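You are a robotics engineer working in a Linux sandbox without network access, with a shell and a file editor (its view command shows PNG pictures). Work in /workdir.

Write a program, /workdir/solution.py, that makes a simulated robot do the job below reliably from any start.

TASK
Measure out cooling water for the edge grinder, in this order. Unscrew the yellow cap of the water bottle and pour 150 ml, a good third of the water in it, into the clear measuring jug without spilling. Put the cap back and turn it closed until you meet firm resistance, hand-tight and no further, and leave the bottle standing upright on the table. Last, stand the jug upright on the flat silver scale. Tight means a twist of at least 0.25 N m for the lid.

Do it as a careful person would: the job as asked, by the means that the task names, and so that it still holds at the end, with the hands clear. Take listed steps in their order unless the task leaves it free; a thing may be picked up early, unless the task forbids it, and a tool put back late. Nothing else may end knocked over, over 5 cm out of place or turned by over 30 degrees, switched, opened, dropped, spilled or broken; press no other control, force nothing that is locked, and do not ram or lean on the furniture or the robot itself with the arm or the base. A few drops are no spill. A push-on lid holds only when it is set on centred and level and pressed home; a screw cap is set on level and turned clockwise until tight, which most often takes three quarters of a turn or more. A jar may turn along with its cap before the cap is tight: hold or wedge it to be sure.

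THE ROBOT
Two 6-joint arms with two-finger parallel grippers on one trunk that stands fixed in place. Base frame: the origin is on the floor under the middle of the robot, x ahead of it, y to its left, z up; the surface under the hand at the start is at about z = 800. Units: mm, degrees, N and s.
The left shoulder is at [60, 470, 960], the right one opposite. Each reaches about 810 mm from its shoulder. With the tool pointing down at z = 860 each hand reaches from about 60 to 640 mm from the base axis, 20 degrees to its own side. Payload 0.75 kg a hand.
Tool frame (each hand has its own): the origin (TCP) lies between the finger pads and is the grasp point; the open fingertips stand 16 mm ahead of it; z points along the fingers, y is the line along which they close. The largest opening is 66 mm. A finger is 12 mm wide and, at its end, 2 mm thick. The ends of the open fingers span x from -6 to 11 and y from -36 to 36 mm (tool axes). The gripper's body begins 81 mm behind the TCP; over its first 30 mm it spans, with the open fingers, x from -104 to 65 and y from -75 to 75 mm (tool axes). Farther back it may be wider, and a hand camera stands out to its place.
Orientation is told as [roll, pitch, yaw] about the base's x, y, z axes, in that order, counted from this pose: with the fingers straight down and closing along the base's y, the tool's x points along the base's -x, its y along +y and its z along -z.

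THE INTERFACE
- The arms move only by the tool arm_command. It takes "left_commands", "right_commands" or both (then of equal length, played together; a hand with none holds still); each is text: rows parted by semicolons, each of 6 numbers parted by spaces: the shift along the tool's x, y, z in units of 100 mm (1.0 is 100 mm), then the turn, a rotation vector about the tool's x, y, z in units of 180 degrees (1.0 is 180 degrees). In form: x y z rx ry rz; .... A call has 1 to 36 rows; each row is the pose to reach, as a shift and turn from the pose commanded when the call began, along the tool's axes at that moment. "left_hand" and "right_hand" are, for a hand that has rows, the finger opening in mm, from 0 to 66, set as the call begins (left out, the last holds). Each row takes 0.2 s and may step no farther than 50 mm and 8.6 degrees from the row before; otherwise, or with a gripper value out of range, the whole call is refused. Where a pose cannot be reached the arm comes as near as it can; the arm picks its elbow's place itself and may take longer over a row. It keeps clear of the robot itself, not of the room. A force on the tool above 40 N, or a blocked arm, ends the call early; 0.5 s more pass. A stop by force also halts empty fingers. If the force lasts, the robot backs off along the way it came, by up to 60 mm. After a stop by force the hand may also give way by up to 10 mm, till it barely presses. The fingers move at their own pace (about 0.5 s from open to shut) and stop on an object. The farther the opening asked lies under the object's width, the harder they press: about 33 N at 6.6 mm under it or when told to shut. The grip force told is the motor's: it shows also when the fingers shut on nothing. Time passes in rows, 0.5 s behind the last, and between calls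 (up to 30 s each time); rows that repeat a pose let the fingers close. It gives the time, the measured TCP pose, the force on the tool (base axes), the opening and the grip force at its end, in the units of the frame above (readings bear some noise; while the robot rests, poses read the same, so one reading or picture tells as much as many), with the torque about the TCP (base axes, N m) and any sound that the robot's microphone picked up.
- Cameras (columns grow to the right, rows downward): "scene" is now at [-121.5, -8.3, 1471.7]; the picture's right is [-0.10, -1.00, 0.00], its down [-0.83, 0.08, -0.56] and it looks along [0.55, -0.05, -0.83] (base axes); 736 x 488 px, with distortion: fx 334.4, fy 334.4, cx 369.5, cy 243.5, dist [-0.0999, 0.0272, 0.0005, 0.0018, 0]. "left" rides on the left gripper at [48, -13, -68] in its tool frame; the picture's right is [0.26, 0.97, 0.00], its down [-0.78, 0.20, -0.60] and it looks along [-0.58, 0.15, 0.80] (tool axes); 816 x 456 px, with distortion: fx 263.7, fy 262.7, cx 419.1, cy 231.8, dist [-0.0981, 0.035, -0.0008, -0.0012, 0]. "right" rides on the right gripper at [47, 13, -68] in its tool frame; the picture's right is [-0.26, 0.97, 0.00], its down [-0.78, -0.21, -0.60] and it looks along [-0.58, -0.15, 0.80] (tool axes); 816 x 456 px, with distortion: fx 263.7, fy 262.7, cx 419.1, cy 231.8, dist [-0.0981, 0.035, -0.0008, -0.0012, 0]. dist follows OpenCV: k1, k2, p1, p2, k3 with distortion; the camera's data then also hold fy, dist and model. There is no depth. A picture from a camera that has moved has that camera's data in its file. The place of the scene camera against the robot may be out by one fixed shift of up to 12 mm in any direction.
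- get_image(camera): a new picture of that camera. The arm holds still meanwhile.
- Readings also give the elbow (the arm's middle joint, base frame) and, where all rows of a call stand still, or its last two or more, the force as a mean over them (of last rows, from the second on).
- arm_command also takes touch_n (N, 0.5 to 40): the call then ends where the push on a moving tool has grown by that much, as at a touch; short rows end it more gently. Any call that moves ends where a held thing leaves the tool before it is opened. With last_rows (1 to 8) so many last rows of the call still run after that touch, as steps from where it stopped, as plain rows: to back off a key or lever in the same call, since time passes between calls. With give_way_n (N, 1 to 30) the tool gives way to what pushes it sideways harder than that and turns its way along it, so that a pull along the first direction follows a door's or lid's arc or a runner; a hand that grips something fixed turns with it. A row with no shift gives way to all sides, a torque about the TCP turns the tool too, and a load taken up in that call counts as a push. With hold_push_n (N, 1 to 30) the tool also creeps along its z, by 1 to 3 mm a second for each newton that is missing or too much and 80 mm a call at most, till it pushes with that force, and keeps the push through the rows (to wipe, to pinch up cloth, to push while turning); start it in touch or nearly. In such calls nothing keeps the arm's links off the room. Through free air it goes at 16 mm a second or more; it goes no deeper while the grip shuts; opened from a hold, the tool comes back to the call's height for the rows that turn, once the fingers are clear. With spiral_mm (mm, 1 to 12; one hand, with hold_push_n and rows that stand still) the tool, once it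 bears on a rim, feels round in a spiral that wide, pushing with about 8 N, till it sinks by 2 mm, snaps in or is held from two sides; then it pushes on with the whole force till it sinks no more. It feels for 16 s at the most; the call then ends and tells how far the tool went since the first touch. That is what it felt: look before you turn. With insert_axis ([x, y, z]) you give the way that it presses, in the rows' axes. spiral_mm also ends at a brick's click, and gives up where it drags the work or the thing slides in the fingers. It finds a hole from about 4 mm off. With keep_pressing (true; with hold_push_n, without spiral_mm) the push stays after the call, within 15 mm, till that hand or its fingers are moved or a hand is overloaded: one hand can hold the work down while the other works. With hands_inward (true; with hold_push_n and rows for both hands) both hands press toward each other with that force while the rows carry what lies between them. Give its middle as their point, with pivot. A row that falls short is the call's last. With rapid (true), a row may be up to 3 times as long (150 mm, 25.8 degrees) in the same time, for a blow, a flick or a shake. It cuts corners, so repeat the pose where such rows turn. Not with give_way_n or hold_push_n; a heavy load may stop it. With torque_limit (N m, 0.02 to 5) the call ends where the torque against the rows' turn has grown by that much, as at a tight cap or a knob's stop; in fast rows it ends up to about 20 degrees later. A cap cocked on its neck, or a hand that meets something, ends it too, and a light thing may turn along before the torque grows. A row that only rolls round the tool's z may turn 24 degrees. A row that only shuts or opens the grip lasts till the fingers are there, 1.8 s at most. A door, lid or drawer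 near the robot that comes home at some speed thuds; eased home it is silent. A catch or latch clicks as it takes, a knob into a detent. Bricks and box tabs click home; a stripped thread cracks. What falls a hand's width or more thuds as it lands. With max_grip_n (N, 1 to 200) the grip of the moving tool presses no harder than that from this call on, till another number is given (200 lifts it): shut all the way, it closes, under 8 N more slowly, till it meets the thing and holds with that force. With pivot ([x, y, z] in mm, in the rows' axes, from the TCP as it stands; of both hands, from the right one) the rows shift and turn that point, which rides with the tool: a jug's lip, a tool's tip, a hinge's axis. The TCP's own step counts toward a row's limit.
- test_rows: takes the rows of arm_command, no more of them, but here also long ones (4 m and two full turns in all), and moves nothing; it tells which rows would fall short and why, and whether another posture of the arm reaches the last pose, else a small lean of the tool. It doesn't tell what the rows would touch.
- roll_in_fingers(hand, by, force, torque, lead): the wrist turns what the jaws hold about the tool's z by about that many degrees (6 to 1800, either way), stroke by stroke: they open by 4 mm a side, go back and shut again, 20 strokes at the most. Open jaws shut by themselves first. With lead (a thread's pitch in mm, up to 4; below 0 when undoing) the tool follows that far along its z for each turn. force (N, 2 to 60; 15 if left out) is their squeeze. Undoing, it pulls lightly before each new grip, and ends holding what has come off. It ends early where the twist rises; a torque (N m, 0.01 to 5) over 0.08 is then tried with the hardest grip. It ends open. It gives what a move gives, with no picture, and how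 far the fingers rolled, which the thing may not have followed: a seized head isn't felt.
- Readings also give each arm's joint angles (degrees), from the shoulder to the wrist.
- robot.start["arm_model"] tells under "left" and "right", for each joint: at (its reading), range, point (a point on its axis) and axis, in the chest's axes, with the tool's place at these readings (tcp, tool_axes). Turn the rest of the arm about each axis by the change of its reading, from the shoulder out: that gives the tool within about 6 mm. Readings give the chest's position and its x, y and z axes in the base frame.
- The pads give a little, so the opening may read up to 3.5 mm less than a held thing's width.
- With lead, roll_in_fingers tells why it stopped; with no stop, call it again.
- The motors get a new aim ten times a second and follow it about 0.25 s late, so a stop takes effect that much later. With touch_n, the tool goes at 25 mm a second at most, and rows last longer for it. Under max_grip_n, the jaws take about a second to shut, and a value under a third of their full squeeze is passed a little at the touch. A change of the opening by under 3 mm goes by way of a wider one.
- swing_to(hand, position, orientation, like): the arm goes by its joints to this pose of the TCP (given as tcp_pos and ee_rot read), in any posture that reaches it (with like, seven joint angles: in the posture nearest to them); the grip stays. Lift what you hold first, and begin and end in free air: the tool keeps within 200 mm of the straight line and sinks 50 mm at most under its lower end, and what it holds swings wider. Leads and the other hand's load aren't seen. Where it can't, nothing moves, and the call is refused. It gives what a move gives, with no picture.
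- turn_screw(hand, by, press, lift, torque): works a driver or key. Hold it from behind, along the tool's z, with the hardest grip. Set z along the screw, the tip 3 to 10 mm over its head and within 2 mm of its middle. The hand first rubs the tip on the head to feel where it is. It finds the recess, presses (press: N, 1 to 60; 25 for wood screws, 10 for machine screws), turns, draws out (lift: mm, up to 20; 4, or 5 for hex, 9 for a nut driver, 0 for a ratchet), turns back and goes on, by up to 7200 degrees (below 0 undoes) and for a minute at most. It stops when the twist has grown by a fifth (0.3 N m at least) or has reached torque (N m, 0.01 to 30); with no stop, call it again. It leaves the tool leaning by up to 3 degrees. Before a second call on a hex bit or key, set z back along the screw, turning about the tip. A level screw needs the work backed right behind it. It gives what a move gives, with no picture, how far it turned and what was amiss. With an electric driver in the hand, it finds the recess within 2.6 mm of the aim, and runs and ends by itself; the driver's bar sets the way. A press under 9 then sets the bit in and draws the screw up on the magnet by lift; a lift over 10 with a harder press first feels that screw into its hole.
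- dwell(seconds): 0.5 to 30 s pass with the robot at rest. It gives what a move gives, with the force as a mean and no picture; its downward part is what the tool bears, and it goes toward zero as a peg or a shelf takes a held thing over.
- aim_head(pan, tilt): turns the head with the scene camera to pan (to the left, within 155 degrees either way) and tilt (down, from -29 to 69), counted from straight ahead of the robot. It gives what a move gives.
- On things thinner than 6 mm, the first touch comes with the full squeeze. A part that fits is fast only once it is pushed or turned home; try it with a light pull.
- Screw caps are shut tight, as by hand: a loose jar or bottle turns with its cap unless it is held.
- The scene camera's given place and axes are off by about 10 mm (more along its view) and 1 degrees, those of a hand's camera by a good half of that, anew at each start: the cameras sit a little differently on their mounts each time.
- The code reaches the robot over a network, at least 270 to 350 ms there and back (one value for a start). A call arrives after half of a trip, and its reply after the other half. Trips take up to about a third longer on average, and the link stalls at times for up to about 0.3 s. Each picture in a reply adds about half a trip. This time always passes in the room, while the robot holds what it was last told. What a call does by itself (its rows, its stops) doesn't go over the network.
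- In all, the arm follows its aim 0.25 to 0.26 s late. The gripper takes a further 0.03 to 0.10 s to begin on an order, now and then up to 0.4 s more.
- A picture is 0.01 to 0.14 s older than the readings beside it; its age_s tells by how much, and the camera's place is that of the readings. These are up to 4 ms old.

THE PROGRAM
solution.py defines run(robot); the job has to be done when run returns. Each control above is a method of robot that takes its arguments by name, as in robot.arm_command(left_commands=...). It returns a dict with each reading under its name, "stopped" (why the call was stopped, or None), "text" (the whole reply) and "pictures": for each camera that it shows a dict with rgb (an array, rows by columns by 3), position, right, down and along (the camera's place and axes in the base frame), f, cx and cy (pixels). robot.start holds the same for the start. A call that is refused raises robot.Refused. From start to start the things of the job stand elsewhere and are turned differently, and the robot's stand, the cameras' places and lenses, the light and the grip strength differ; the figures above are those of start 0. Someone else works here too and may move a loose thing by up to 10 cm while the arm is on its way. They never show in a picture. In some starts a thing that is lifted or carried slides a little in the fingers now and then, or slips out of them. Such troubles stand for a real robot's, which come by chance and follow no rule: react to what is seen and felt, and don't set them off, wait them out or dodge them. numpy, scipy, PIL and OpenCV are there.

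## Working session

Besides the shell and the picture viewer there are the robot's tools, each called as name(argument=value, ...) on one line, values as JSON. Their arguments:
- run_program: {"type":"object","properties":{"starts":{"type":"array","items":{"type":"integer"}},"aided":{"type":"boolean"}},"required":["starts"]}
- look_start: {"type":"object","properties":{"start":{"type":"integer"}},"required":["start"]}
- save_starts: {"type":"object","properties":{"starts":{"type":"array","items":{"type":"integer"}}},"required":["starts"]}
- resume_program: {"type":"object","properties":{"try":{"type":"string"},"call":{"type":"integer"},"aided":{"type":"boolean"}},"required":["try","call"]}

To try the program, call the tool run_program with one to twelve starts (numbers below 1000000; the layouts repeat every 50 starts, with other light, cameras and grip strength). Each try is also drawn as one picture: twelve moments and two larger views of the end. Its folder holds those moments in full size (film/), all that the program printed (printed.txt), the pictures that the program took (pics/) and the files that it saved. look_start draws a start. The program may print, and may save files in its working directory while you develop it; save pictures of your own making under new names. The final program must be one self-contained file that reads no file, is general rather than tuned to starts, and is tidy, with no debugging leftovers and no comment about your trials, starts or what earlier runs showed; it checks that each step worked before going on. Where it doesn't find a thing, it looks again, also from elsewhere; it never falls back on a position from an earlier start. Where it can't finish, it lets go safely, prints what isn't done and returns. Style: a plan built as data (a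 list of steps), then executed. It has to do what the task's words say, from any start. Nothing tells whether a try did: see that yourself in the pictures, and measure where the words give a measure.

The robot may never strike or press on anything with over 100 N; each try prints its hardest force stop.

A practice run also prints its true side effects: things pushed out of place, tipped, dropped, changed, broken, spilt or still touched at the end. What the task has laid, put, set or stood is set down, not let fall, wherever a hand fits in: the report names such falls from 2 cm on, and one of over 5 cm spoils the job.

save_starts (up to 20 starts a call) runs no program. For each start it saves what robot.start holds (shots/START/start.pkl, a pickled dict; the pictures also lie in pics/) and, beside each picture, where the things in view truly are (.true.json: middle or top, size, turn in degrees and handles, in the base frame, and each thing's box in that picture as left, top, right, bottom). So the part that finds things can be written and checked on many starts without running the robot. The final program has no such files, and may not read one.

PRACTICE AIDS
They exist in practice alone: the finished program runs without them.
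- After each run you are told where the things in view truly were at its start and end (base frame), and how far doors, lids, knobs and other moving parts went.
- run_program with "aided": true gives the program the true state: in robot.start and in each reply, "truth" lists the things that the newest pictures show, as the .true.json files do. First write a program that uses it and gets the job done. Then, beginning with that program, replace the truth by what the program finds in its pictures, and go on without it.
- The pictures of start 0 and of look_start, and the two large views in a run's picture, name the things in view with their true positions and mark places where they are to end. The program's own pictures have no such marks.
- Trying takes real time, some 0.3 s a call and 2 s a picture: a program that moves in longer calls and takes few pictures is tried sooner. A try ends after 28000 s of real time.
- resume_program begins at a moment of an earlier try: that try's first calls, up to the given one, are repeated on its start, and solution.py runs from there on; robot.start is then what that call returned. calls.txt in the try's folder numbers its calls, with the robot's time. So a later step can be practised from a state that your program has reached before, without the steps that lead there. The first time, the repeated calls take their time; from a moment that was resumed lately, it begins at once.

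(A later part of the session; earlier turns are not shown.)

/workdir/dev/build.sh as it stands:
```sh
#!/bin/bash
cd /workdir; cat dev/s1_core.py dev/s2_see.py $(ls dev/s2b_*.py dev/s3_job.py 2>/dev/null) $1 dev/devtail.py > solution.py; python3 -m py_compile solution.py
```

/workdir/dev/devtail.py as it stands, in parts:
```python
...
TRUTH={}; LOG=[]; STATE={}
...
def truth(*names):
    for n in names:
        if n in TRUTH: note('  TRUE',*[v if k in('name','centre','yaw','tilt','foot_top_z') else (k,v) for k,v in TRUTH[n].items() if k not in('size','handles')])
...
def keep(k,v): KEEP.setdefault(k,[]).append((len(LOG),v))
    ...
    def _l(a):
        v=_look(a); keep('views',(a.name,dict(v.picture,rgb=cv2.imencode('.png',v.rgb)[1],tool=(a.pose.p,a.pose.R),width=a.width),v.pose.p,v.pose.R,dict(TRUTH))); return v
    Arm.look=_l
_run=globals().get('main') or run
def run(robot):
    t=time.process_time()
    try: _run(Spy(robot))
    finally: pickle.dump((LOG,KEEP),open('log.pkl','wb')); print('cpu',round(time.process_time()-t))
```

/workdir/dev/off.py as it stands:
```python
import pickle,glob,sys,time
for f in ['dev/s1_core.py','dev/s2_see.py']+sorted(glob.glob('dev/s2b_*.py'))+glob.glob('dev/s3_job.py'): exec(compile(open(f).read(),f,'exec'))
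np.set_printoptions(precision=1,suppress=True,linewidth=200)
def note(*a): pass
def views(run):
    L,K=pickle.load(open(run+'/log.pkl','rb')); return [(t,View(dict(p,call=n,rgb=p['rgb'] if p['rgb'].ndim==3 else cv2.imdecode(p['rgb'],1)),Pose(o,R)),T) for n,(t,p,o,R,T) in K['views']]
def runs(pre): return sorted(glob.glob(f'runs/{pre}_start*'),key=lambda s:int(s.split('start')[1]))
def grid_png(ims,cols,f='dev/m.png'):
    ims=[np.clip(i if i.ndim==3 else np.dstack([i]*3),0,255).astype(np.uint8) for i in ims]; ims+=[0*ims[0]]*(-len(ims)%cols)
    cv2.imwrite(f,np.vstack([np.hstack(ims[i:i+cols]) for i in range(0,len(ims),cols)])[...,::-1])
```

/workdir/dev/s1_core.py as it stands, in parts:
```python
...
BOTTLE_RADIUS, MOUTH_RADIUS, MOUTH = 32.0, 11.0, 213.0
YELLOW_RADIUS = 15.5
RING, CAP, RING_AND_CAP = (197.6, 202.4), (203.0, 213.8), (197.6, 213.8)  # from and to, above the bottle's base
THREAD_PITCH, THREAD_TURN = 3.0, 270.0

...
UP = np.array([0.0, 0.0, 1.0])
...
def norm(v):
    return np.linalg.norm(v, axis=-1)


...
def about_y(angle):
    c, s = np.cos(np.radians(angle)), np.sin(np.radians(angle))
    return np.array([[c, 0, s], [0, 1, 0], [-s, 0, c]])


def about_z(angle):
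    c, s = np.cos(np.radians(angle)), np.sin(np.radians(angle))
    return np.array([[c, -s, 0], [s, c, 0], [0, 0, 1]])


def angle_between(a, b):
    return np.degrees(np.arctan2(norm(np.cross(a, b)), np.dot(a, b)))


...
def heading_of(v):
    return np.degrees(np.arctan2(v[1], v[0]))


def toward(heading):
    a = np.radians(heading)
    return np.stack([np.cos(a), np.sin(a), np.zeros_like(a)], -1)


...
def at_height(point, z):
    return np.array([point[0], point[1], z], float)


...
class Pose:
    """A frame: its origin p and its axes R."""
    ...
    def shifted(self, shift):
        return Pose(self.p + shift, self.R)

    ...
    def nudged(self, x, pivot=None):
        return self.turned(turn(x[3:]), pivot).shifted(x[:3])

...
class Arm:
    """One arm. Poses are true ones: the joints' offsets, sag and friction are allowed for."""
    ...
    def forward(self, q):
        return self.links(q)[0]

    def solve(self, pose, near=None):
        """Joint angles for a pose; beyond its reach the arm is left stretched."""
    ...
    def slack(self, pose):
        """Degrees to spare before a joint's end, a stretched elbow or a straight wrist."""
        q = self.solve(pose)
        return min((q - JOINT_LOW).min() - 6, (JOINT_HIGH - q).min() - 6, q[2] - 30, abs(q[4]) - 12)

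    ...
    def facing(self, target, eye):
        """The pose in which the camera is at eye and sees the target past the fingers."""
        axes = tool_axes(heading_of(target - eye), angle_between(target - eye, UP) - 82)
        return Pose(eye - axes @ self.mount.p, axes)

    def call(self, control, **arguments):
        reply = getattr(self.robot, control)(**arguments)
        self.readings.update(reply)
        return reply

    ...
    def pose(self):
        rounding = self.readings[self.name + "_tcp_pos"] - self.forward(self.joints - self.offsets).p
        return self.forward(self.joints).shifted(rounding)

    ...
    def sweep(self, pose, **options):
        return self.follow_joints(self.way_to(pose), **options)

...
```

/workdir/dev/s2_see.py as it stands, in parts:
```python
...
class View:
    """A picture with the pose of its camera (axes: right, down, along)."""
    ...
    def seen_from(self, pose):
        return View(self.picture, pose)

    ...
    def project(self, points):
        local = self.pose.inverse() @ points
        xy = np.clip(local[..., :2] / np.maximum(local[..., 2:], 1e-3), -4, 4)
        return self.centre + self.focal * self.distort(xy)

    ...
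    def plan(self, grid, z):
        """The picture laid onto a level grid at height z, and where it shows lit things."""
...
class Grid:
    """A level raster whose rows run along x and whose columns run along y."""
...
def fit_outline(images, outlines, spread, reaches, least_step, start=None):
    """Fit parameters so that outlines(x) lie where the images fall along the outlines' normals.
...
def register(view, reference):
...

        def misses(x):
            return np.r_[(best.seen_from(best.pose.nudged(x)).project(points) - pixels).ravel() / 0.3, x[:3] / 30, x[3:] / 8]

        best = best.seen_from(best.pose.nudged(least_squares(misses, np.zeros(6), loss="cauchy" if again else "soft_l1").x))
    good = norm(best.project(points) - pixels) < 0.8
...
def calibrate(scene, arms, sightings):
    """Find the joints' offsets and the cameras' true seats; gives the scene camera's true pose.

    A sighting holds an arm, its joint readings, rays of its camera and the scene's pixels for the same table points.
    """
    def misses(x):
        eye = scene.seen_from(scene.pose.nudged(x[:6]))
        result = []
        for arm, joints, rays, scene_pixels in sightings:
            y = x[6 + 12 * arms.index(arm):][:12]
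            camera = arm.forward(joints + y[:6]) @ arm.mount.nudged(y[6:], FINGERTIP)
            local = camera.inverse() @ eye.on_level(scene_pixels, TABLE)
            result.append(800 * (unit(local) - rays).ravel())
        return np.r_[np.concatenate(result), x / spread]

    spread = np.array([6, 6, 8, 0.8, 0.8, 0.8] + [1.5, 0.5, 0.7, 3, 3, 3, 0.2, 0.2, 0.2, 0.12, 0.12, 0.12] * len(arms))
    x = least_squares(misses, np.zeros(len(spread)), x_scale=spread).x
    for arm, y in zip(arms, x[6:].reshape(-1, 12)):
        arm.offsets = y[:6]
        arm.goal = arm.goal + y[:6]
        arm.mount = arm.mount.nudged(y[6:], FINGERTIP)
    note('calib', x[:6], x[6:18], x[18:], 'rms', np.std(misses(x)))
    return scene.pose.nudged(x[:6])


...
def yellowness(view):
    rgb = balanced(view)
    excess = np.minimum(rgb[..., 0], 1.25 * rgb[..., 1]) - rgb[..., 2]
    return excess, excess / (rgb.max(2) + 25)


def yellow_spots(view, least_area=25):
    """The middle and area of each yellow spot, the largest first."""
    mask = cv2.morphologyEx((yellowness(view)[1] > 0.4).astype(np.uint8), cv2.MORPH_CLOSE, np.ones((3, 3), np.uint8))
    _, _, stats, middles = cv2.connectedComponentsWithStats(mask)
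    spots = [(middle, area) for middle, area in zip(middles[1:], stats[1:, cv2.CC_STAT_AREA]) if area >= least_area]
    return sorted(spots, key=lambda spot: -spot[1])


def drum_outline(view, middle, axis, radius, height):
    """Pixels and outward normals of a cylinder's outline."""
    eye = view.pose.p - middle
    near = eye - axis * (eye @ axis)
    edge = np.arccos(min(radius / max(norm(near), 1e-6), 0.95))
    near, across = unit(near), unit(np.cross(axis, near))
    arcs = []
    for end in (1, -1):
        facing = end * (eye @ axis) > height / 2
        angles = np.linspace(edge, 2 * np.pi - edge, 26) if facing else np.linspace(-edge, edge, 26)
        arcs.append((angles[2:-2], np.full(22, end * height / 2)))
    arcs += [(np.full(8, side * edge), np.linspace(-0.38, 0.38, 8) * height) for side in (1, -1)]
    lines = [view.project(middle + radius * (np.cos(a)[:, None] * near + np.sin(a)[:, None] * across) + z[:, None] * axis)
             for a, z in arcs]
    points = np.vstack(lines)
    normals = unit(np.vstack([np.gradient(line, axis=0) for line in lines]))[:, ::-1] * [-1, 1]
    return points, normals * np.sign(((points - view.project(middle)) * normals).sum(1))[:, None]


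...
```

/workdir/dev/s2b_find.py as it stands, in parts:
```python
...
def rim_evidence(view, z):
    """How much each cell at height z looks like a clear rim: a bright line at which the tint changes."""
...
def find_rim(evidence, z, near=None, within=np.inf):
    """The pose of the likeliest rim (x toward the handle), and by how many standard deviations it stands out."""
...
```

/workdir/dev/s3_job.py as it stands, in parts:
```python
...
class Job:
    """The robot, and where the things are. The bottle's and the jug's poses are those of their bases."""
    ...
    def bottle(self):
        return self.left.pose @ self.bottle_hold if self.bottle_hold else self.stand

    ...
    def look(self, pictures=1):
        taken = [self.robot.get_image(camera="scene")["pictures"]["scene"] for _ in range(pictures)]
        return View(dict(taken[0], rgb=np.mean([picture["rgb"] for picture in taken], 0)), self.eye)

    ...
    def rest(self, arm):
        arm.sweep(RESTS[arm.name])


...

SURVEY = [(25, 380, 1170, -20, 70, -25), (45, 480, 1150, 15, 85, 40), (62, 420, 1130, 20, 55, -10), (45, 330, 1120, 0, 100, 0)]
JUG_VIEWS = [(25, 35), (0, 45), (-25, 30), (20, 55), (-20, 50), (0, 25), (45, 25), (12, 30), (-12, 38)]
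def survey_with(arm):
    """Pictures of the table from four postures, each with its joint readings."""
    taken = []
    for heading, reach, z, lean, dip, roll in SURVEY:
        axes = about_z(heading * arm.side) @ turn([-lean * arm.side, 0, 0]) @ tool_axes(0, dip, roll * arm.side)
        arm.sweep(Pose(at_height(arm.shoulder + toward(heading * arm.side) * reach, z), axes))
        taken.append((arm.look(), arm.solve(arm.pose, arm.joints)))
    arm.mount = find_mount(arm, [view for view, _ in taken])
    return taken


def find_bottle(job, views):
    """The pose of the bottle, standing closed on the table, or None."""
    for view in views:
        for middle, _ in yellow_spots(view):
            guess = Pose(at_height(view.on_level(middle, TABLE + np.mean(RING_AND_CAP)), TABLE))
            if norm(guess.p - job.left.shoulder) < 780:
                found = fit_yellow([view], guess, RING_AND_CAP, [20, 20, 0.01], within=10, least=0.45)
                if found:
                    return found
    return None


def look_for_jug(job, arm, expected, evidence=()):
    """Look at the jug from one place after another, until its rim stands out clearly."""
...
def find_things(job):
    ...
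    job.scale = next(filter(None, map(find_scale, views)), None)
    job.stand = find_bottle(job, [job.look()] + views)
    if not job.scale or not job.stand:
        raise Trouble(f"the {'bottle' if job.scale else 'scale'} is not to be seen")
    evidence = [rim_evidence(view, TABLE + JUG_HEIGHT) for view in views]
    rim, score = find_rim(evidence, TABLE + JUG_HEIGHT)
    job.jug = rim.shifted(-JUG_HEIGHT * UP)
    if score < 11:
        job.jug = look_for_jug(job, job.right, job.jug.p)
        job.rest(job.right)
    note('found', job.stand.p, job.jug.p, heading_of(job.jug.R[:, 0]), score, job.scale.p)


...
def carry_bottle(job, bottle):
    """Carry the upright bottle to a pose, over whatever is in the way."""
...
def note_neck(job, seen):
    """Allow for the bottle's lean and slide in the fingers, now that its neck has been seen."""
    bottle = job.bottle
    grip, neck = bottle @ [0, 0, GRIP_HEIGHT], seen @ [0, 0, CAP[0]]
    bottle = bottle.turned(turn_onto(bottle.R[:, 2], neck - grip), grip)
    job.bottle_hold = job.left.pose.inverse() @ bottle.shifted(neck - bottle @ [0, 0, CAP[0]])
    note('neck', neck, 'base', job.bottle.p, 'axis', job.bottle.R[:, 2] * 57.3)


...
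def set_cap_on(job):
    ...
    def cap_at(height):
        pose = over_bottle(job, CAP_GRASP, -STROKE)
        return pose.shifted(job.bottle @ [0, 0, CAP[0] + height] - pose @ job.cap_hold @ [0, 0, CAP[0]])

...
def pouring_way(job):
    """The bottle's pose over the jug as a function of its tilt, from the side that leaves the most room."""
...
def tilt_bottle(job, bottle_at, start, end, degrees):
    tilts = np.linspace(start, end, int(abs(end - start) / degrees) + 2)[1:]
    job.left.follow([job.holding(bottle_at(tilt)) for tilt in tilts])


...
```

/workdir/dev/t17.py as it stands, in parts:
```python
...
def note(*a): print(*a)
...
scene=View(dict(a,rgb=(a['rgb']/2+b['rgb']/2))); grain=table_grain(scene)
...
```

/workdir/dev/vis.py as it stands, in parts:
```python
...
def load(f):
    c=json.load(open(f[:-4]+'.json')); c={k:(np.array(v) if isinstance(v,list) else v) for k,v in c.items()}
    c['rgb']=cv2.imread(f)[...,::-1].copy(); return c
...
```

View /workdir/dev/m.png

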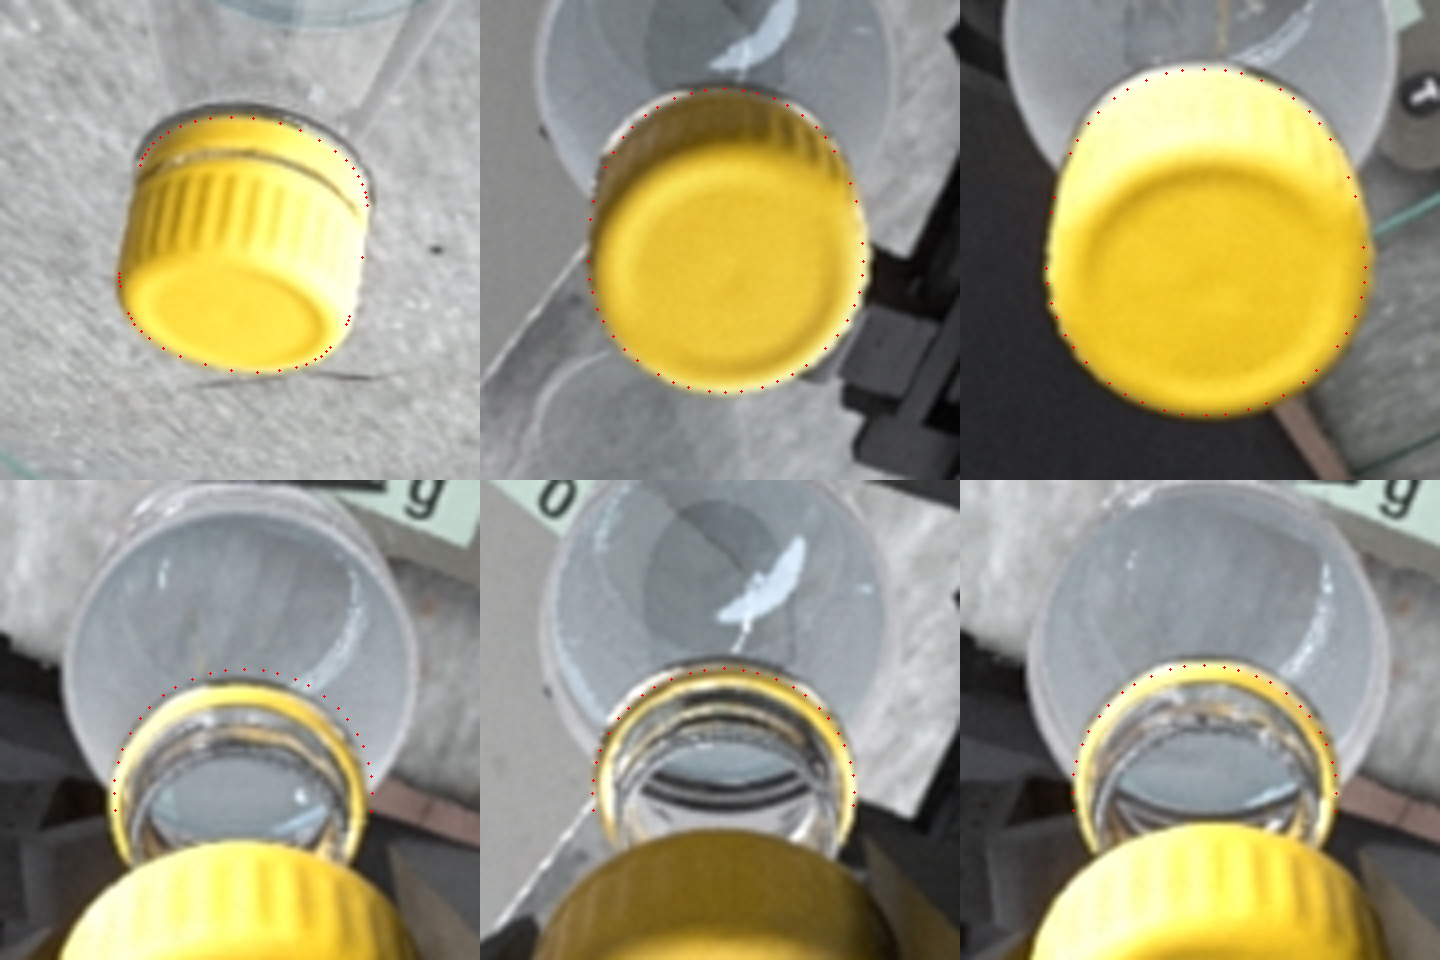

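```bash
cd /workdir
python3 - <<'E'
import re
s=open('dev/s1_core.py').read()
s=s.replace('''YELLOW_RADIUS = 15.5
RING, CAP, RING_AND_CAP = (197.6, 202.4), (203.0, 213.8), (197.6, 213.8)  # from and to, above the bottle's base
''','''RING = np.array([[15.7, 196.0], [16.0, 200.6]])  # profiles: radius, height above the bottle's base
CAP = np.array([[16.0, 203.5], [15.4, 212.0], [13.85, 215.3]])
RING_AND_CAP = np.vstack([RING, CAP])
CAP_EDGE = np.array([0.0, 0.0, 203.0])
''')
open('dev/s1_core.py','w').write(s)
s=open('dev/s2_see.py').read()
i=s.index('def drum_outline')
s=s[:i]+'''def round_outline(view, pose, profile):
    """Pixels and outward normals of the outline of a round part of the bottle."""
    circle, normals = toward(np.arange(0.0, 360, 2)), toward(np.arange(0.0, 360, 7.5))[:, :2]
    pixels = view.project(pose @ np.vstack([radius * circle + z * UP for radius, z in profile]))
    return pixels[(pixels @ normals.T).argmax(0)], normals


def fit_yellow(views, bottle, profile, spread, within=40.0, least=0.35):
    """The bottle's pose, shifted so that a yellow part of it lies where the views show it; None if they don't."""
    guess = bottle @ (profile[:, 1].mean() * UP)
    spread = np.broadcast_to(spread, 3).astype(float)
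    sights = []
    for view in views:
        rays = [view.rays(middle) for middle, _ in yellow_spots(view)]
        misses = [norm(np.cross(ray, guess - view.pose.p)) for ray in rays]
        if rays and min(misses) < within:
            sights.append((view, rays[np.argmin(misses)]))
    if not sights:
        note('  yellow: no sights')
        return None
    start = least_squares(lambda x: np.concatenate([np.cross(ray, guess + x - view.pose.p) for view, ray in sights] + [x / spread]),
                          np.zeros(3)).x
    images = [yellowness(view)[0] for view, _ in sights]

    def outlines(x):
        return [round_outline(view, bottle.shifted(x), profile) for view, _ in sights]

    x, share = max((fit_outline(images, outlines, spread, (14, 7, 3), 10, first) for first in (start, np.zeros(3))),
                   key=lambda fit: fit[1])
    note('  yellow', len(profile), guess + x, 'moved', x, 'share', round(share, 2), len(sights))
    return bottle.shifted(x) if share > least else None


'''
s=s.replace('''    x = least_squares(misses, np.zeros(len(spread)), x_scale=spread).x
''','''    x = least_squares(misses, np.zeros(len(spread)), x_scale=spread).x
    x = least_squares(misses, x, x_scale=spread, loss="cauchy", f_scale=2).x
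''')
open('dev/s2_see.py','w').write(s)
s=open('dev/s3_job.py').read()
s=s.replace('(45, 480, 1150, 15, 85, 40)','(45, 445, 1135, 15, 82, 40)').replace('np.mean(RING_AND_CAP)','RING_AND_CAP[:, 1].mean()').replace('[0, 0, CAP[0]]','CAP_EDGE').replace('[0, 0, CAP[0] + height]','(CAP_EDGE + height * UP)')
open('dev/s3_job.py','w').write(s)
E
cat > dev/lay.py <<'E'
import json,glob,numpy as np
LAY={}
for s in range(50):
    T={}
    for f in glob.glob(f'shots/{s}/pics/*.true.json'):
        j=json.load(open(f))
        for t in (j if isinstance(j,list) else j['things']): T[t['name']]=t
    if T:
        J=T['measuring jug']; y=np.radians(J['yaw']); sc=[t for n,t in T.items() if 'scale' in n and 'button' not in n][0]
        LAY[s]=dict(bottle=np.array(T['water bottle']['centre'][:2]),jug=(np.array(J['centre'][:2])-15.5*np.array([np.cos(y),np.sin(y)])).round(),yaw=J['yaw'],scale=np.array(sc['centre'][:2]),syaw=sc['yaw'])
if __name__=='__main__':
    for s,l in LAY.items(): print(s,*l.values())
E
python3 dev/lay.py; python3 dev/t17.py | grep calib | head -1
```

```text
calib [ 3.1 12.1 -5.4  0.4  0.2 -0.8] [ 0.3 -0.4  0.8  0.8 -2.4 -0.7 -0.  -0.   1.4  0.1  0.   0. ] [-0.3  1.6 -1.5 -0.8  2.4  4.6  1.5  0.1 -0.3  0.1 -0.6  0. ] rms 2.2600998139587003Traceback (most recent call last):
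  File "/workdir/dev/lay.py", line 10, in <module>
    LAY[s]=dict(bottle=np.array(T['water bottle']['centre'][:2]),jug=(np.array(J['centre'][:2])-15.5*np.array([np.cos(y),np.sin(y)])).round(),yaw=J['yaw'],scale=np.array(sc['centre'][:2]),syaw=sc['yaw'])
                                                                                                                                                                          ~~^^^^^^^^^^
KeyError: 'centre'
```

```bash
cd /workdir; python3 - <<'E'
s=open('dev/s2_see.py').read()
s=s.replace('''    def misses(x):
        eye = scene.seen_from(scene.pose.nudged(x[:6]))
        result = []
        for arm, joints, rays, scene_pixels in sightings:''','''    def misses(x, some):
        eye = scene.seen_from(scene.pose.nudged(x[:6]))
        result = []
        for arm, joints, rays, scene_pixels in some:''')
s=s.replace('''    spread = np.array([6, 6, 8, 0.8''','''    def fit(some):
        return least_squares(misses, np.zeros(len(spread)), x_scale=spread, args=(some,))

    spread = np.array([6, 6, 8, 0.8''')
s=s.replace('''    x = least_squares(misses, np.zeros(len(spread)), x_scale=spread).x
    x = least_squares(misses, x, x_scale=spread, loss="cauchy", f_scale=2).x
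''','''    best = fit(sightings)
    if best.fun.std() > 1.1:
        best = min((fit(sightings[:k] + sightings[k + 1:]) for k in range(len(sightings))), key=lambda result: result.cost)
    x = best.x
''').replace("'rms', np.std(misses(x)))","'rms', best.fun.std(), len(best.fun) // 120)")
open('dev/s2_see.py','w').write(s)
E
sed -i "s/sc\['centre'\]/sc.get('centre',sc.get('top'))/; s/sc\['yaw'\]/sc.get('yaw')/" dev/lay.py; python3 dev/lay.py; python3 dev/t17.py | grep calib | head -1
```

```text
0 [448. 159.] [460. -30.] 0.0 [ 408. -190.] -90.0
1 [362. 245.] [597. 109.] -26.0 [458. -90.] -90.0
2 [331. 135.] [520. 196.] 144.0 [408. -90.] -90.0
3 [347. 116.] [506.  67.] -61.0 [ 408. -190.] -90.0
4 [435.  17.] [565. 101.] 84.0 [ 408. -140.] -90.0
5 [386. 106.] [508. -16.] -1.0 [ 408. -190.] -90.0
6 [393.  96.] [498. -63.] -5.0 [ 408. -240.] -90.0
7 [427. 190.] [429.  41.] -179.0 [ 458. -140.] -90.0
8 [426. 183.] [577.  75.] -19.0 [ 408. -140.] -90.0
9 [505. 205.] [460.  20.] 0.0 [ 408. -140.] -90.0
10 [343. 173.] [581. 101.] -16.0 [408. -90.] -90.0
11 [322.  18.] [548.  23.] -21.0 [ 408. -190.] -90.0
12 [400. 242.] [445.  90.] 176.0 [408. -90.] -90.0
13 [436. 160.] [573.  24.] -179.0 [ 458. -140.] -90.0
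14 [494. 195.] [460.  20.] 0.0 [ 408. -140.] -90.0
15 [499. 280.] [555. 104.] 41.0 [408. -90.] -90.0
16 [479. 151.] [444.  25.] 4.0 [ 408. -140.] -90.0
17 [358.  74.] [520.  53.] -4.0 [ 408. -140.] -90.0
18 [332. 252.] [345. 114.] -172.0 [ 408. -140.] -90.0
19 [398. 252.] [526. 134.] 82.0 [408. -90.] -90.0
calib [ 2.6 12.5 -5.   0.4  0.2 -0.8] [ 0.3 -0.5  0.9  0.8 -2.4 -0.7 -0.1  0.1  0.5  0.1  0.  -0. ] [-0.3  1.4 -1.4 -0.8  2.3  4.6  0.7 -0.  -0.4  0.1 -0.4  0. ] rms 0.6047371519307858 8
```

```bash
cd /workdir; python3 dev/t17.py | grep calib
```

```text
calib [ 2.6 12.5 -5.   0.4  0.2 -0.8] [ 0.3 -0.5  0.9  0.8 -2.4 -0.7 -0.1  0.1  0.5  0.1  0.  -0. ] [-0.3  1.4 -1.4 -0.8  2.3  4.6  0.7 -0.  -0.4  0.1 -0.4  0. ] rms 0.6047371519307858 8
calib [ 1.6 13.3 -4.4  0.4  0.1 -0.9] [ 0.3 -0.6  1.   0.6 -2.6 -0.8  0.2 -0.1 -0.1  0.2  0.1  0. ] [-0.3  1.3 -1.3 -0.8  2.2  4.6  0.6  0.1 -0.5  0.1 -0.4  0. ] rms 0.5408717726200258 7
calib [ 2.9 13.1 -5.5  0.4  0.1 -0.8] [ 0.2 -0.4  0.8  0.8 -2.3 -0.8 -0.4  0.2  0.4  0.1 -0.2 -0. ] [-0.3  1.4 -1.4 -0.8  2.3  4.6  0.6  0.1 -0.4  0.1 -0.4  0. ] rms 0.6077345982494209 7
calib [ 1.5 12.5 -4.3  0.4  0.1 -0.7] [ 0.1 -0.7  1.1  0.9 -2.4 -0.7  0.1 -0.1  0.3  0.   0.1  0. ] [-0.2  1.4 -1.3 -0.8  2.3  4.6  0.6 -0.  -0.4  0.1 -0.4  0. ] rms 0.5992892418647342 7
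calib [ 2.4 14.2 -3.7  0.4  0.1 -1. ] [ 0.  -0.4  0.7  0.8 -2.4 -1.1 -0.  -0.3 -0.1  0.3 -0.1  0. ] [-0.4  1.3 -1.3 -0.8  2.2  4.6  0.5  0.1 -0.5  0.1 -0.4  0. ] rms 0.5531922194847283 7
calib [ 4.9 12.8 -6.6  0.4  0.2 -0.7] [ 0.2 -0.3  0.7  0.8 -2.3 -0.7 -0.   0.1  0.6  0.1 -0.  -0. ] [-0.4  1.8 -1.6 -0.6  2.2  4.4  0.6 -0.3 -0.2  0.1 -0.4  0. ] rms 0.549195552499311 7
calib [ 1.1 10.7 -3.5  0.4  0.2 -0.9] [ 0.5 -0.4  0.7  0.8 -2.4 -0.7 -0.3 -0.2  0.5  0.1  0.1  0. ] [-0.3  0.2  0.  -0.9  1.6  4.7  0.3  0.2 -0.3  0.   0.1  0. ] rms 0.48516234236791306 7
calib [ 2.7 12.1 -4.8  0.4  0.2 -0.8] [ 0.3 -0.5  0.8  0.8 -2.4 -0.7 -0.1 -0.   0.5  0.1  0.   0. ] [-0.2  1.4 -1.4 -0.8  2.3  4.7  0.4  0.1 -0.2  0.2 -0.4  0. ] rms 0.6125543799072781 7
calib [ 3.  11.1 -4.8  0.4  0.2 -0.7] [ 0.2 -0.4  0.8  0.8 -2.4 -0.7 -0.2 -0.1  0.5  0.1  0.   0. ] [-0.3  1.2 -1.1 -0.8  2.1  4.5 -0.2 -0.1  0.2  0.1 -0.3  0. ] rms 0.532552418398663 7
```

```bash
cd /workdir; python3 - <<'E'
s=open('dev/s2_see.py').read()
s=s.replace('''    def misses(x, some):''','''    def misses(x):''').replace("scene_pixels in some:","scene_pixels in sightings:").replace('''    def fit(some):
        return least_squares(misses, np.zeros(len(spread)), x_scale=spread, args=(some,))

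''','').replace('''    best = fit(sightings)
    if best.fun.std() > 1.1:
        best = min((fit(sightings[:k] + sightings[k + 1:]) for k in range(len(sightings))), key=lambda result: result.cost)
    x = best.x
''','''    x = least_squares(misses, np.zeros(len(spread)), x_scale=spread).x
    note('calib', x[:6], x[6:18], x[18:], 'rms', misses(x).std(), len(sightings))
''').replace("    note('calib', x[:6], x[6:18], x[18:], 'rms', best.fun.std(), len(best.fun) // 120)\n","")
open('dev/s2_see.py','w').write(s)
s=open('dev/s3_job.py').read()
s=s.replace('''        taken.append((arm.look(), arm.solve(arm.pose, arm.joints)))''','''        arm.call("dwell", seconds=0.5)
        taken.append((arm.look(), arm.solve(arm.pose, arm.joints)))''')
s=s.replace('''    job.jug = look_for_jug(job, job.right, job.jug.p)
    job.rest(job.right)
    plans =''','''    plans =''')
open('dev/s3_job.py','w').write(s)
s=open('dev/devtail.py').read()
s=s.replace("    Arm.look=_l\n","""    Arm.look=_l
    _slook=Job.look
    def _s(j,pictures=1):
        v=_slook(j,pictures); keep('views',('scene',dict(v.picture,rgb=cv2.imencode('.png',v.rgb.round().astype(np.uint8))[1]),v.pose.p,v.pose.R,dict(TRUTH))); return v
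    Job.look=_s
""").replace("width=a.width)","width=a.width,clock=STATE['clock'])")
open('dev/devtail.py','w').write(s)
E
cat > dev/x8.py <<'E'

def pour_water(job):
    arm = job.left; R=job.right
    job.jug = look_for_jug(job, R, job.jug.p); truth('measuring jug')
    target=job.scale@[-45,0,20]
    for rise,dist,b in product((40,50,30),(330,380,280),(-85,-100,-70,-115)):
        pose=R.facing(target,target+dist*(about_z(b)@about_y(-rise)[:,0]))
        if R.slack(pose)>0 and pose.p[2]>960: break
    note('watch',rise,dist,b,pose.p); R.sweep(pose); R.look()
    bottle_at = pouring_way(job)
    carry_bottle(job, bottle_at(0))
    tilt_bottle(job, bottle_at, 0, 70, 2); tilt=70
    arm.look(); R.look()
    for to in (77, 79, 81, 83, 85, 87):
        tilt_bottle(job, bottle_at, tilt, to, 0.4); tilt = to
        for dt in (0,1.5,4):
            if dt: arm.call('dwell', seconds=dt)
            R.look(); note('tilt', angle_between(UP, job.bottle.R[:, 2]),arm.pose.p-arm.forward(arm.goal).p)
        arm.look(); job.look(); truth('water bottle')
    tilt_bottle(job, bottle_at, tilt, 45, 2); R.look(); job.look()
_sj=stand_jug
def stand_jug(job):
    _sj(job); t=TRUTH['measuring jug']; job.jug=Pose(at_height(np.array(t['centre'])-15.5*toward(t['yaw']),818),about_z(t['yaw']))
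PLAN=[PLAN[0],PLAN[6]]+PLAN[1:4]
E
dev/build.sh dev/x8.py
```

```text
(no output)
```

run_program(starts=[16], aided=true)

```text
start 16: the program ran to its end; ended at 154 s after 68 calls; force stops 1, the hardest at 40 N; side effects: water is still touched; picture: runs/012_start16/film.png
truly, at the start (base frame, mm): water bottle middle [479.0, 151.0, 906.0], turned 79.0 degrees; measuring jug middle [459.0, 26.0, 872.0], turned 4.0 degrees; bench scale pan top [408.0, -140.0, 818.0], turned -90.0 degrees; lid middle [479.0, 151.0, 1010.0], turned 79.0 degrees; single glass square middle [258.0, -467.0, 802.0], turned -83.0 degrees; first square of the single glass strip middle [252.0, -297.0, 802.0], turned -91.0 degrees; second square of the single glass strip middle [361.0, -299.0, 802.0], turned -91.0 degrees; third square of the single glass strip middle [470.0, -301.0, 802.0], turned -91.0 degrees; bench scale tare button middle [304.0, -195.0, 819.0], slid to -0.0 (shut 0.0, open 2.0); first square of the left glass strip middle [506.0, -638.0, 802.0], turned -90.0 degrees
truly, at the end (base frame, mm): water bottle middle [277.0, -138.0, 1122.0], turned 65.0 degrees; measuring jug middle [459.0, 26.0, 872.0], turned 4.0 degrees; bench scale pan top [408.0, -140.0, 818.0], turned -90.0 degrees; lid middle [275.0, -139.0, 1226.0], turned 65.0 degrees; bench scale tare button middle [304.0, -195.0, 819.0], slid to -0.0 (shut 0.0, open 2.0); bench scale middle [390.0, -140.0, 809.0], turned -90.0 degrees; first square of the single glass strip middle [252.0, -297.0, 802.0], turned -91.0 degrees; second square of the single glass strip middle [361.0, -299.0, 802.0], turned -91.0 degrees; third square of the single glass strip middle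 [470.0, -301.0, 802.0], turned -91.0 degrees; single glass square middle [258.0, -467.0, 802.0], turned -83.0 degrees
truly, parts that move: bench scale tare button slides from 0 (shut) to 2 (open) mm: -0 at the start, -0 to -0 on the way, -0 at the end
 0.0 25.6
[46 100]   TRUE measuring jug [459.0, 26.0, 872.0] 4.0 0 [800.0, 945.0]
[47 102]    > arm_command ['stops so far: 1, the hardest at 40 N']
[48 108]    > arm_command ['stops so far: 1, the hardest at 40 N']
[49 111]    > arm_command ['stops so far: 1, the hardest at 40 N']
[50 111]   TRUE measuring jug [459.0, 26.0, 872.0] 4.0 0 [800.0, 945.0]
[50 111] == take the bottle
[51 115]    > arm_command ['stops so far: 1, the hardest at 40 N']
[52 118]    > arm_command ['stops so far: 1, the hardest at 40 N']
[53 118]   yellow 5 [ 478.8  146.8 1005.5] moved [ 0.1 -1.  -0. ] share 1.0 1
[54 122]    > arm_command ['stops so far: 1, the hardest at 40 N']
[55 122]   yellow 5 [ 478.1  147.9 1006.3] moved [-0.8  1.   0.8] share 0.71 2
[56 125]    > arm_command ['stops so far: 1, the hardest at 40 N']
[57 127]    > arm_command ['stops so far: 1, the hardest at 40 N']
[58 129]    > arm_command ['stops so far: 1, the hardest at 40 N']
[59 133]    > arm_command ['stops so far: 1, the hardest at 40 N']
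[60 135]    > arm_command ['stops so far: 1, the hardest at 40 N']
[60 135] grip left [485.4 134.4 898. ] err [ 0.3 -2.5 -2. ] [-0.   0.2 -0.1] q [  28.   36.  117.  147.   67. -166.] F [-1.   0.4 -0.6] [0.1, 0.16, 0.05] w 54.4 32.4
[61 135]   TRUE water bottle [478.0, 151.0, 907.0] 79.0 0 [800.0, 1013.0]
[62 138]    > arm_command ['stops so far: 1, the hardest at 40 N']
[62 138] == unscrew the cap
[63 146]    > arm_command ['stops so far: 1, the hardest at 40 N']
[64 148]    > arm_command ['left hand out of reach, approached as far as the arm can: row 5 (row 5: joint 4, 6 at its end (1 is at the shoulder); short by 9.0 mm and 2.0 degrees)', 'stops so far: 1, the hardest at 40 N']
[64 148] station left [ 279.3 -150.5 1115.7] err [  5.3   4.3 117.7] [ 0.8 -0.8 -0.7] q [  70.   23.   85.  174.   18. -175.] F [-7.6 19.  -7. ] [-0.39, -0.09, 0.03] w 54.4 32.1
[65 148]   TRUE water bottle [278.0, -137.0, 1122.0] 65.0 1 [1014.0, 1229.0]
[65 148]   TRUE lid [275.0, -138.0, 1225.0] 65.0 1 [1218.0, 1232.0]
[66 152]    > arm_command ['right hand out of reach, approached as far as the arm can: row 15 (row 15: joint 5 at its end (1 is at the shoulder); short by 12.0 mm and 2.0 degrees)', 'stops so far: 1, the hardest at 40 N']
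[67 154]    > arm_command ['stops so far: 1, the hardest at 40 N']
[68 154]   yellow 5 [ 272.4 -141.4 1222.9] moved [-1.3 -3.5 -1.4] share 0.12 1
Stopped: the cap is not to be seen on the bottle. Not done: unscrew the cap; pour 150 ml into the jug.
cpu 11
```

```bash
cd /workdir; cut -c1-330 runs/012_start16/printed.txt | head -32; grep -n "" runs/012_start16/calls.txt | sed -n 34,42p | cut -c1-200
```

```text
[0 0] == find the things
[31 66] calib [  5.2 -10.9  -6.7   0.   -0.3  -1. ] [ 1.4  0.3 -0.2 -2.  -0.7  0.6 -0.2 -0.3  0.2  0.2 -0.2  0. ] [-0.5 -0.3  0.7  0.5  1.4 -0.4 -0.5 -0.   0.2  0.1 -0.1  0. ] rms 0.59 8
[31 66]   scale 0.81 0.75
[32 66]   yellow 5 [ 478.7  147.8 1005.5] moved [-0.3 -0.3 -0. ] share 1.0 1
[32 66] found [478.7 147.8 800. ] [440.1  23.  800. ] 14.05 18.83 [ 385.5 -142.5  818. ]
[32 66] == stand the jug on the scale
[32 66] carry right (75, -1, -24)
[34 77]    > arm_command ['stops so far: 1, the hardest at 40 N', 'stopped in row 4 (right hand): the force on the tool passed its limit at 40 N (the readings are from after the stop); the commanded pose is now the measured one']
[34 77]  right [ 444.3  -41.1 1053.5] err [-0.4  0.2 -0.2] [0. 0. 0.] q [49. 40. 33. -3. 92. 26.] F [-19.6 -24.5 -14. ] [0.37, -0.23, 0.03] w 40.0 0.0
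[35 77]   TRUE measuring jug [459.0, 26.0, 872.0] 4.0 0 [800.0, 945.0]
[36 79]    > arm_command ['stops so far: 1, the hardest at 40 N']
[36 79]  right [ 445.2  -40.6 1050.5] err [ 0.5  0.8 -3.1] [-0.1  0.1  0. ] q [49. 40. 33. -3. 92. 26.] F [11.6 13.7  9.9] [-0.3, 0.33, -0.02] w 0.0 26.5
[37 79]   TRUE measuring jug [459.0, 26.0, 872.0] 4.0 0 [800.0, 945.0]
[38 86]    > arm_command ['stops so far: 1, the hardest at 40 N']
[38 86]  right [466.7 -21.3 968.6] err [ 0.3  2.1 -4.9] [-0.   0.2 -0. ] q [49. 45. 38. -3. 81. 26.] F [10.6 14.   4.2] [-0.36, 0.19, -0.06] w 0.0 26.1
[40 86]   TRUE measuring jug [459.0, 26.0, 872.0] 4.0 0 [800.0, 945.0]
[41 92]    > arm_command ['stops so far: 1, the hardest at 40 N']
[41 92]  right [ 440.8 -179.4  968. ] err [-0.2  1.3 -5.5] [-0.1 -0.1 -0.1] q [35. 15. 89.  5. 61. -4.] F [7.8 5.2 2.5] [-0.18, 0.37, 0.04] w 0.0 26.0
[42 92]   TRUE measuring jug [459.0, 26.0, 872.0] 4.0 0 [800.0, 945.0]
[43 97]    > arm_command ['stops so far: 1, the hardest at 40 N']
[43 97]  right [ 441.4 -179.1  938. ] err [ 0.5  1.7 -5.5] [-0.4  0.2 -0.1] q [35. 17. 92.  5. 57. -5.] F [ 0.4 -0.5 -1.9] [0.12, -0.08, -0.02] w 0.0 25.8
[44 97]   TRUE measuring jug [459.0, 26.0, 872.0] 4.0 0 [800.0, 945.0]
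[45 100]    > arm_command ['stops so far: 1, the hardest at 40 N']
[45 100]  right [ 441.6 -179.9  936.7] err [ 0.6  0.9 -5.8] [-0.4  0.3 -0.1] q [35. 17. 92.  5. 56. -5.] F [ 1.   1.7 -1.5] [0.07, -0.28, -0.01] w 0.0 25.6
[46 100]   TRUE measuring jug [459.0, 26.0, 872.0] 4.0 0 [800.0, 945.0]
[47 102]    > arm_command ['stops so far: 1, the hardest at 40 N']
[48 108]    > arm_command ['stops so far: 1, the hardest at 40 N']
[49 111]    > arm_command ['stops so far: 1, the hardest at 40 N']
[50 111]   TRUE measuring jug [459.0, 26.0, 872.0] 4.0 0 [800.0, 945.0]
[50 111] == take the bottle
[51 115]    > arm_command ['stops so far: 1, the hardest at 40 N']
[52 118]    > arm_command ['stops so far: 1, the hardest at 40 N']
34:34 76.9 s arm_command
35:35 77.3 s get_image
36:36 79.3 s arm_command
37:37 79.6 s get_image
38:38 85.9 s arm_command
39:39 86.2 s get_image
40:40 86.8 s get_image
41:41 91.7 s arm_command
42:42 92.1 s get_image
```

View /workdir/runs/012_start16/film.png

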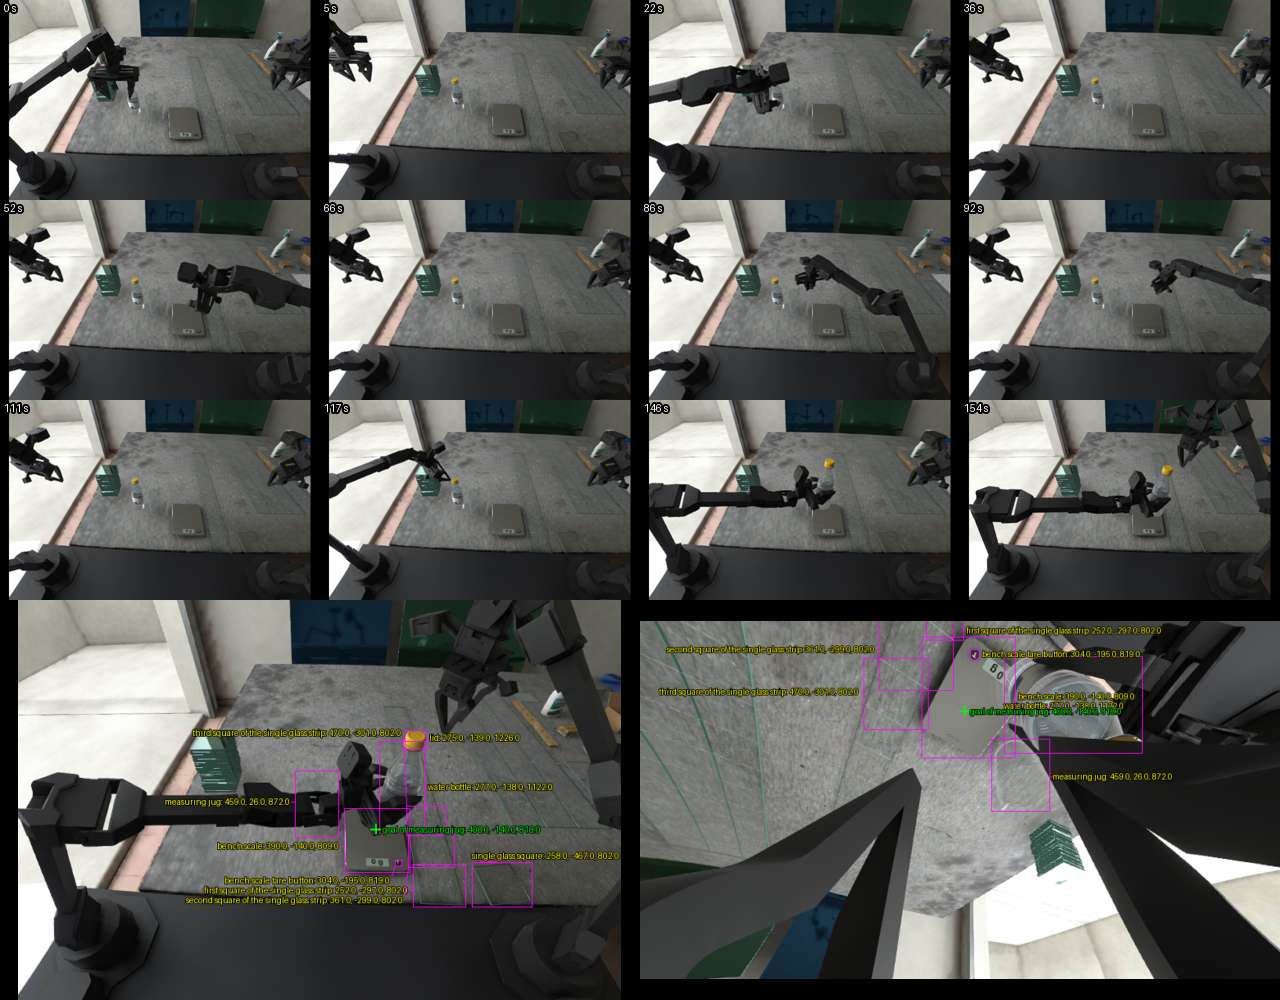

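```bash
cd /workdir
cat > dev/t22.py <<'E'
exec(open('dev/off.py').read())
V={p['call']:(View(p,Pose(o,R)),T) for t,p,o,R,T in pickle.load(open('dev/v011.pkl','rb'))}
ev=[rim_evidence(V[c][0],945.5) for c in (7,9,11,13,16,20,22)]; r,s=find_rim(ev,945.5); print(r.p,heading_of(r.R[:,0]),s)
g=Grid(r.p[:2]-110,r.p[:2]+110,.55); ims=[]
for c in (62,64,66,164,166,168,13,22):
    im=V[c][0].plan(g,945.5)[0]; im=(im-im.mean())*2+128; ims.append(im)
    q,s=find_rim([rim_evidence(V[c][0],945.5)],945.5,r.p,110); print(c,q.p,heading_of(q.R[:,0]).round(),s.round(1))
grid_png(ims,4)
E
python3 dev/t22.py
```

```text
[459.5 -33.  945.5] -0.7537897489964962 25.070248
62 [458.9 -34.9 945.5] 1.0 11.5
64 [456.9 -33.5 945.5] -44.0 10.5
66 [423.9 -56.1 945.5] 57.0 4.3
164 [458.  -35.2 945.5] -1.0 11.0
166 [456.8 -34.1 945.5] -18.0 9.2
168 [457.3 -32.7 945.5] -1.0 9.5
13 [459.2 -32.7 945.5] 162.0 9.0
22 [458.5 -34.  945.5] -2.0 13.0
```

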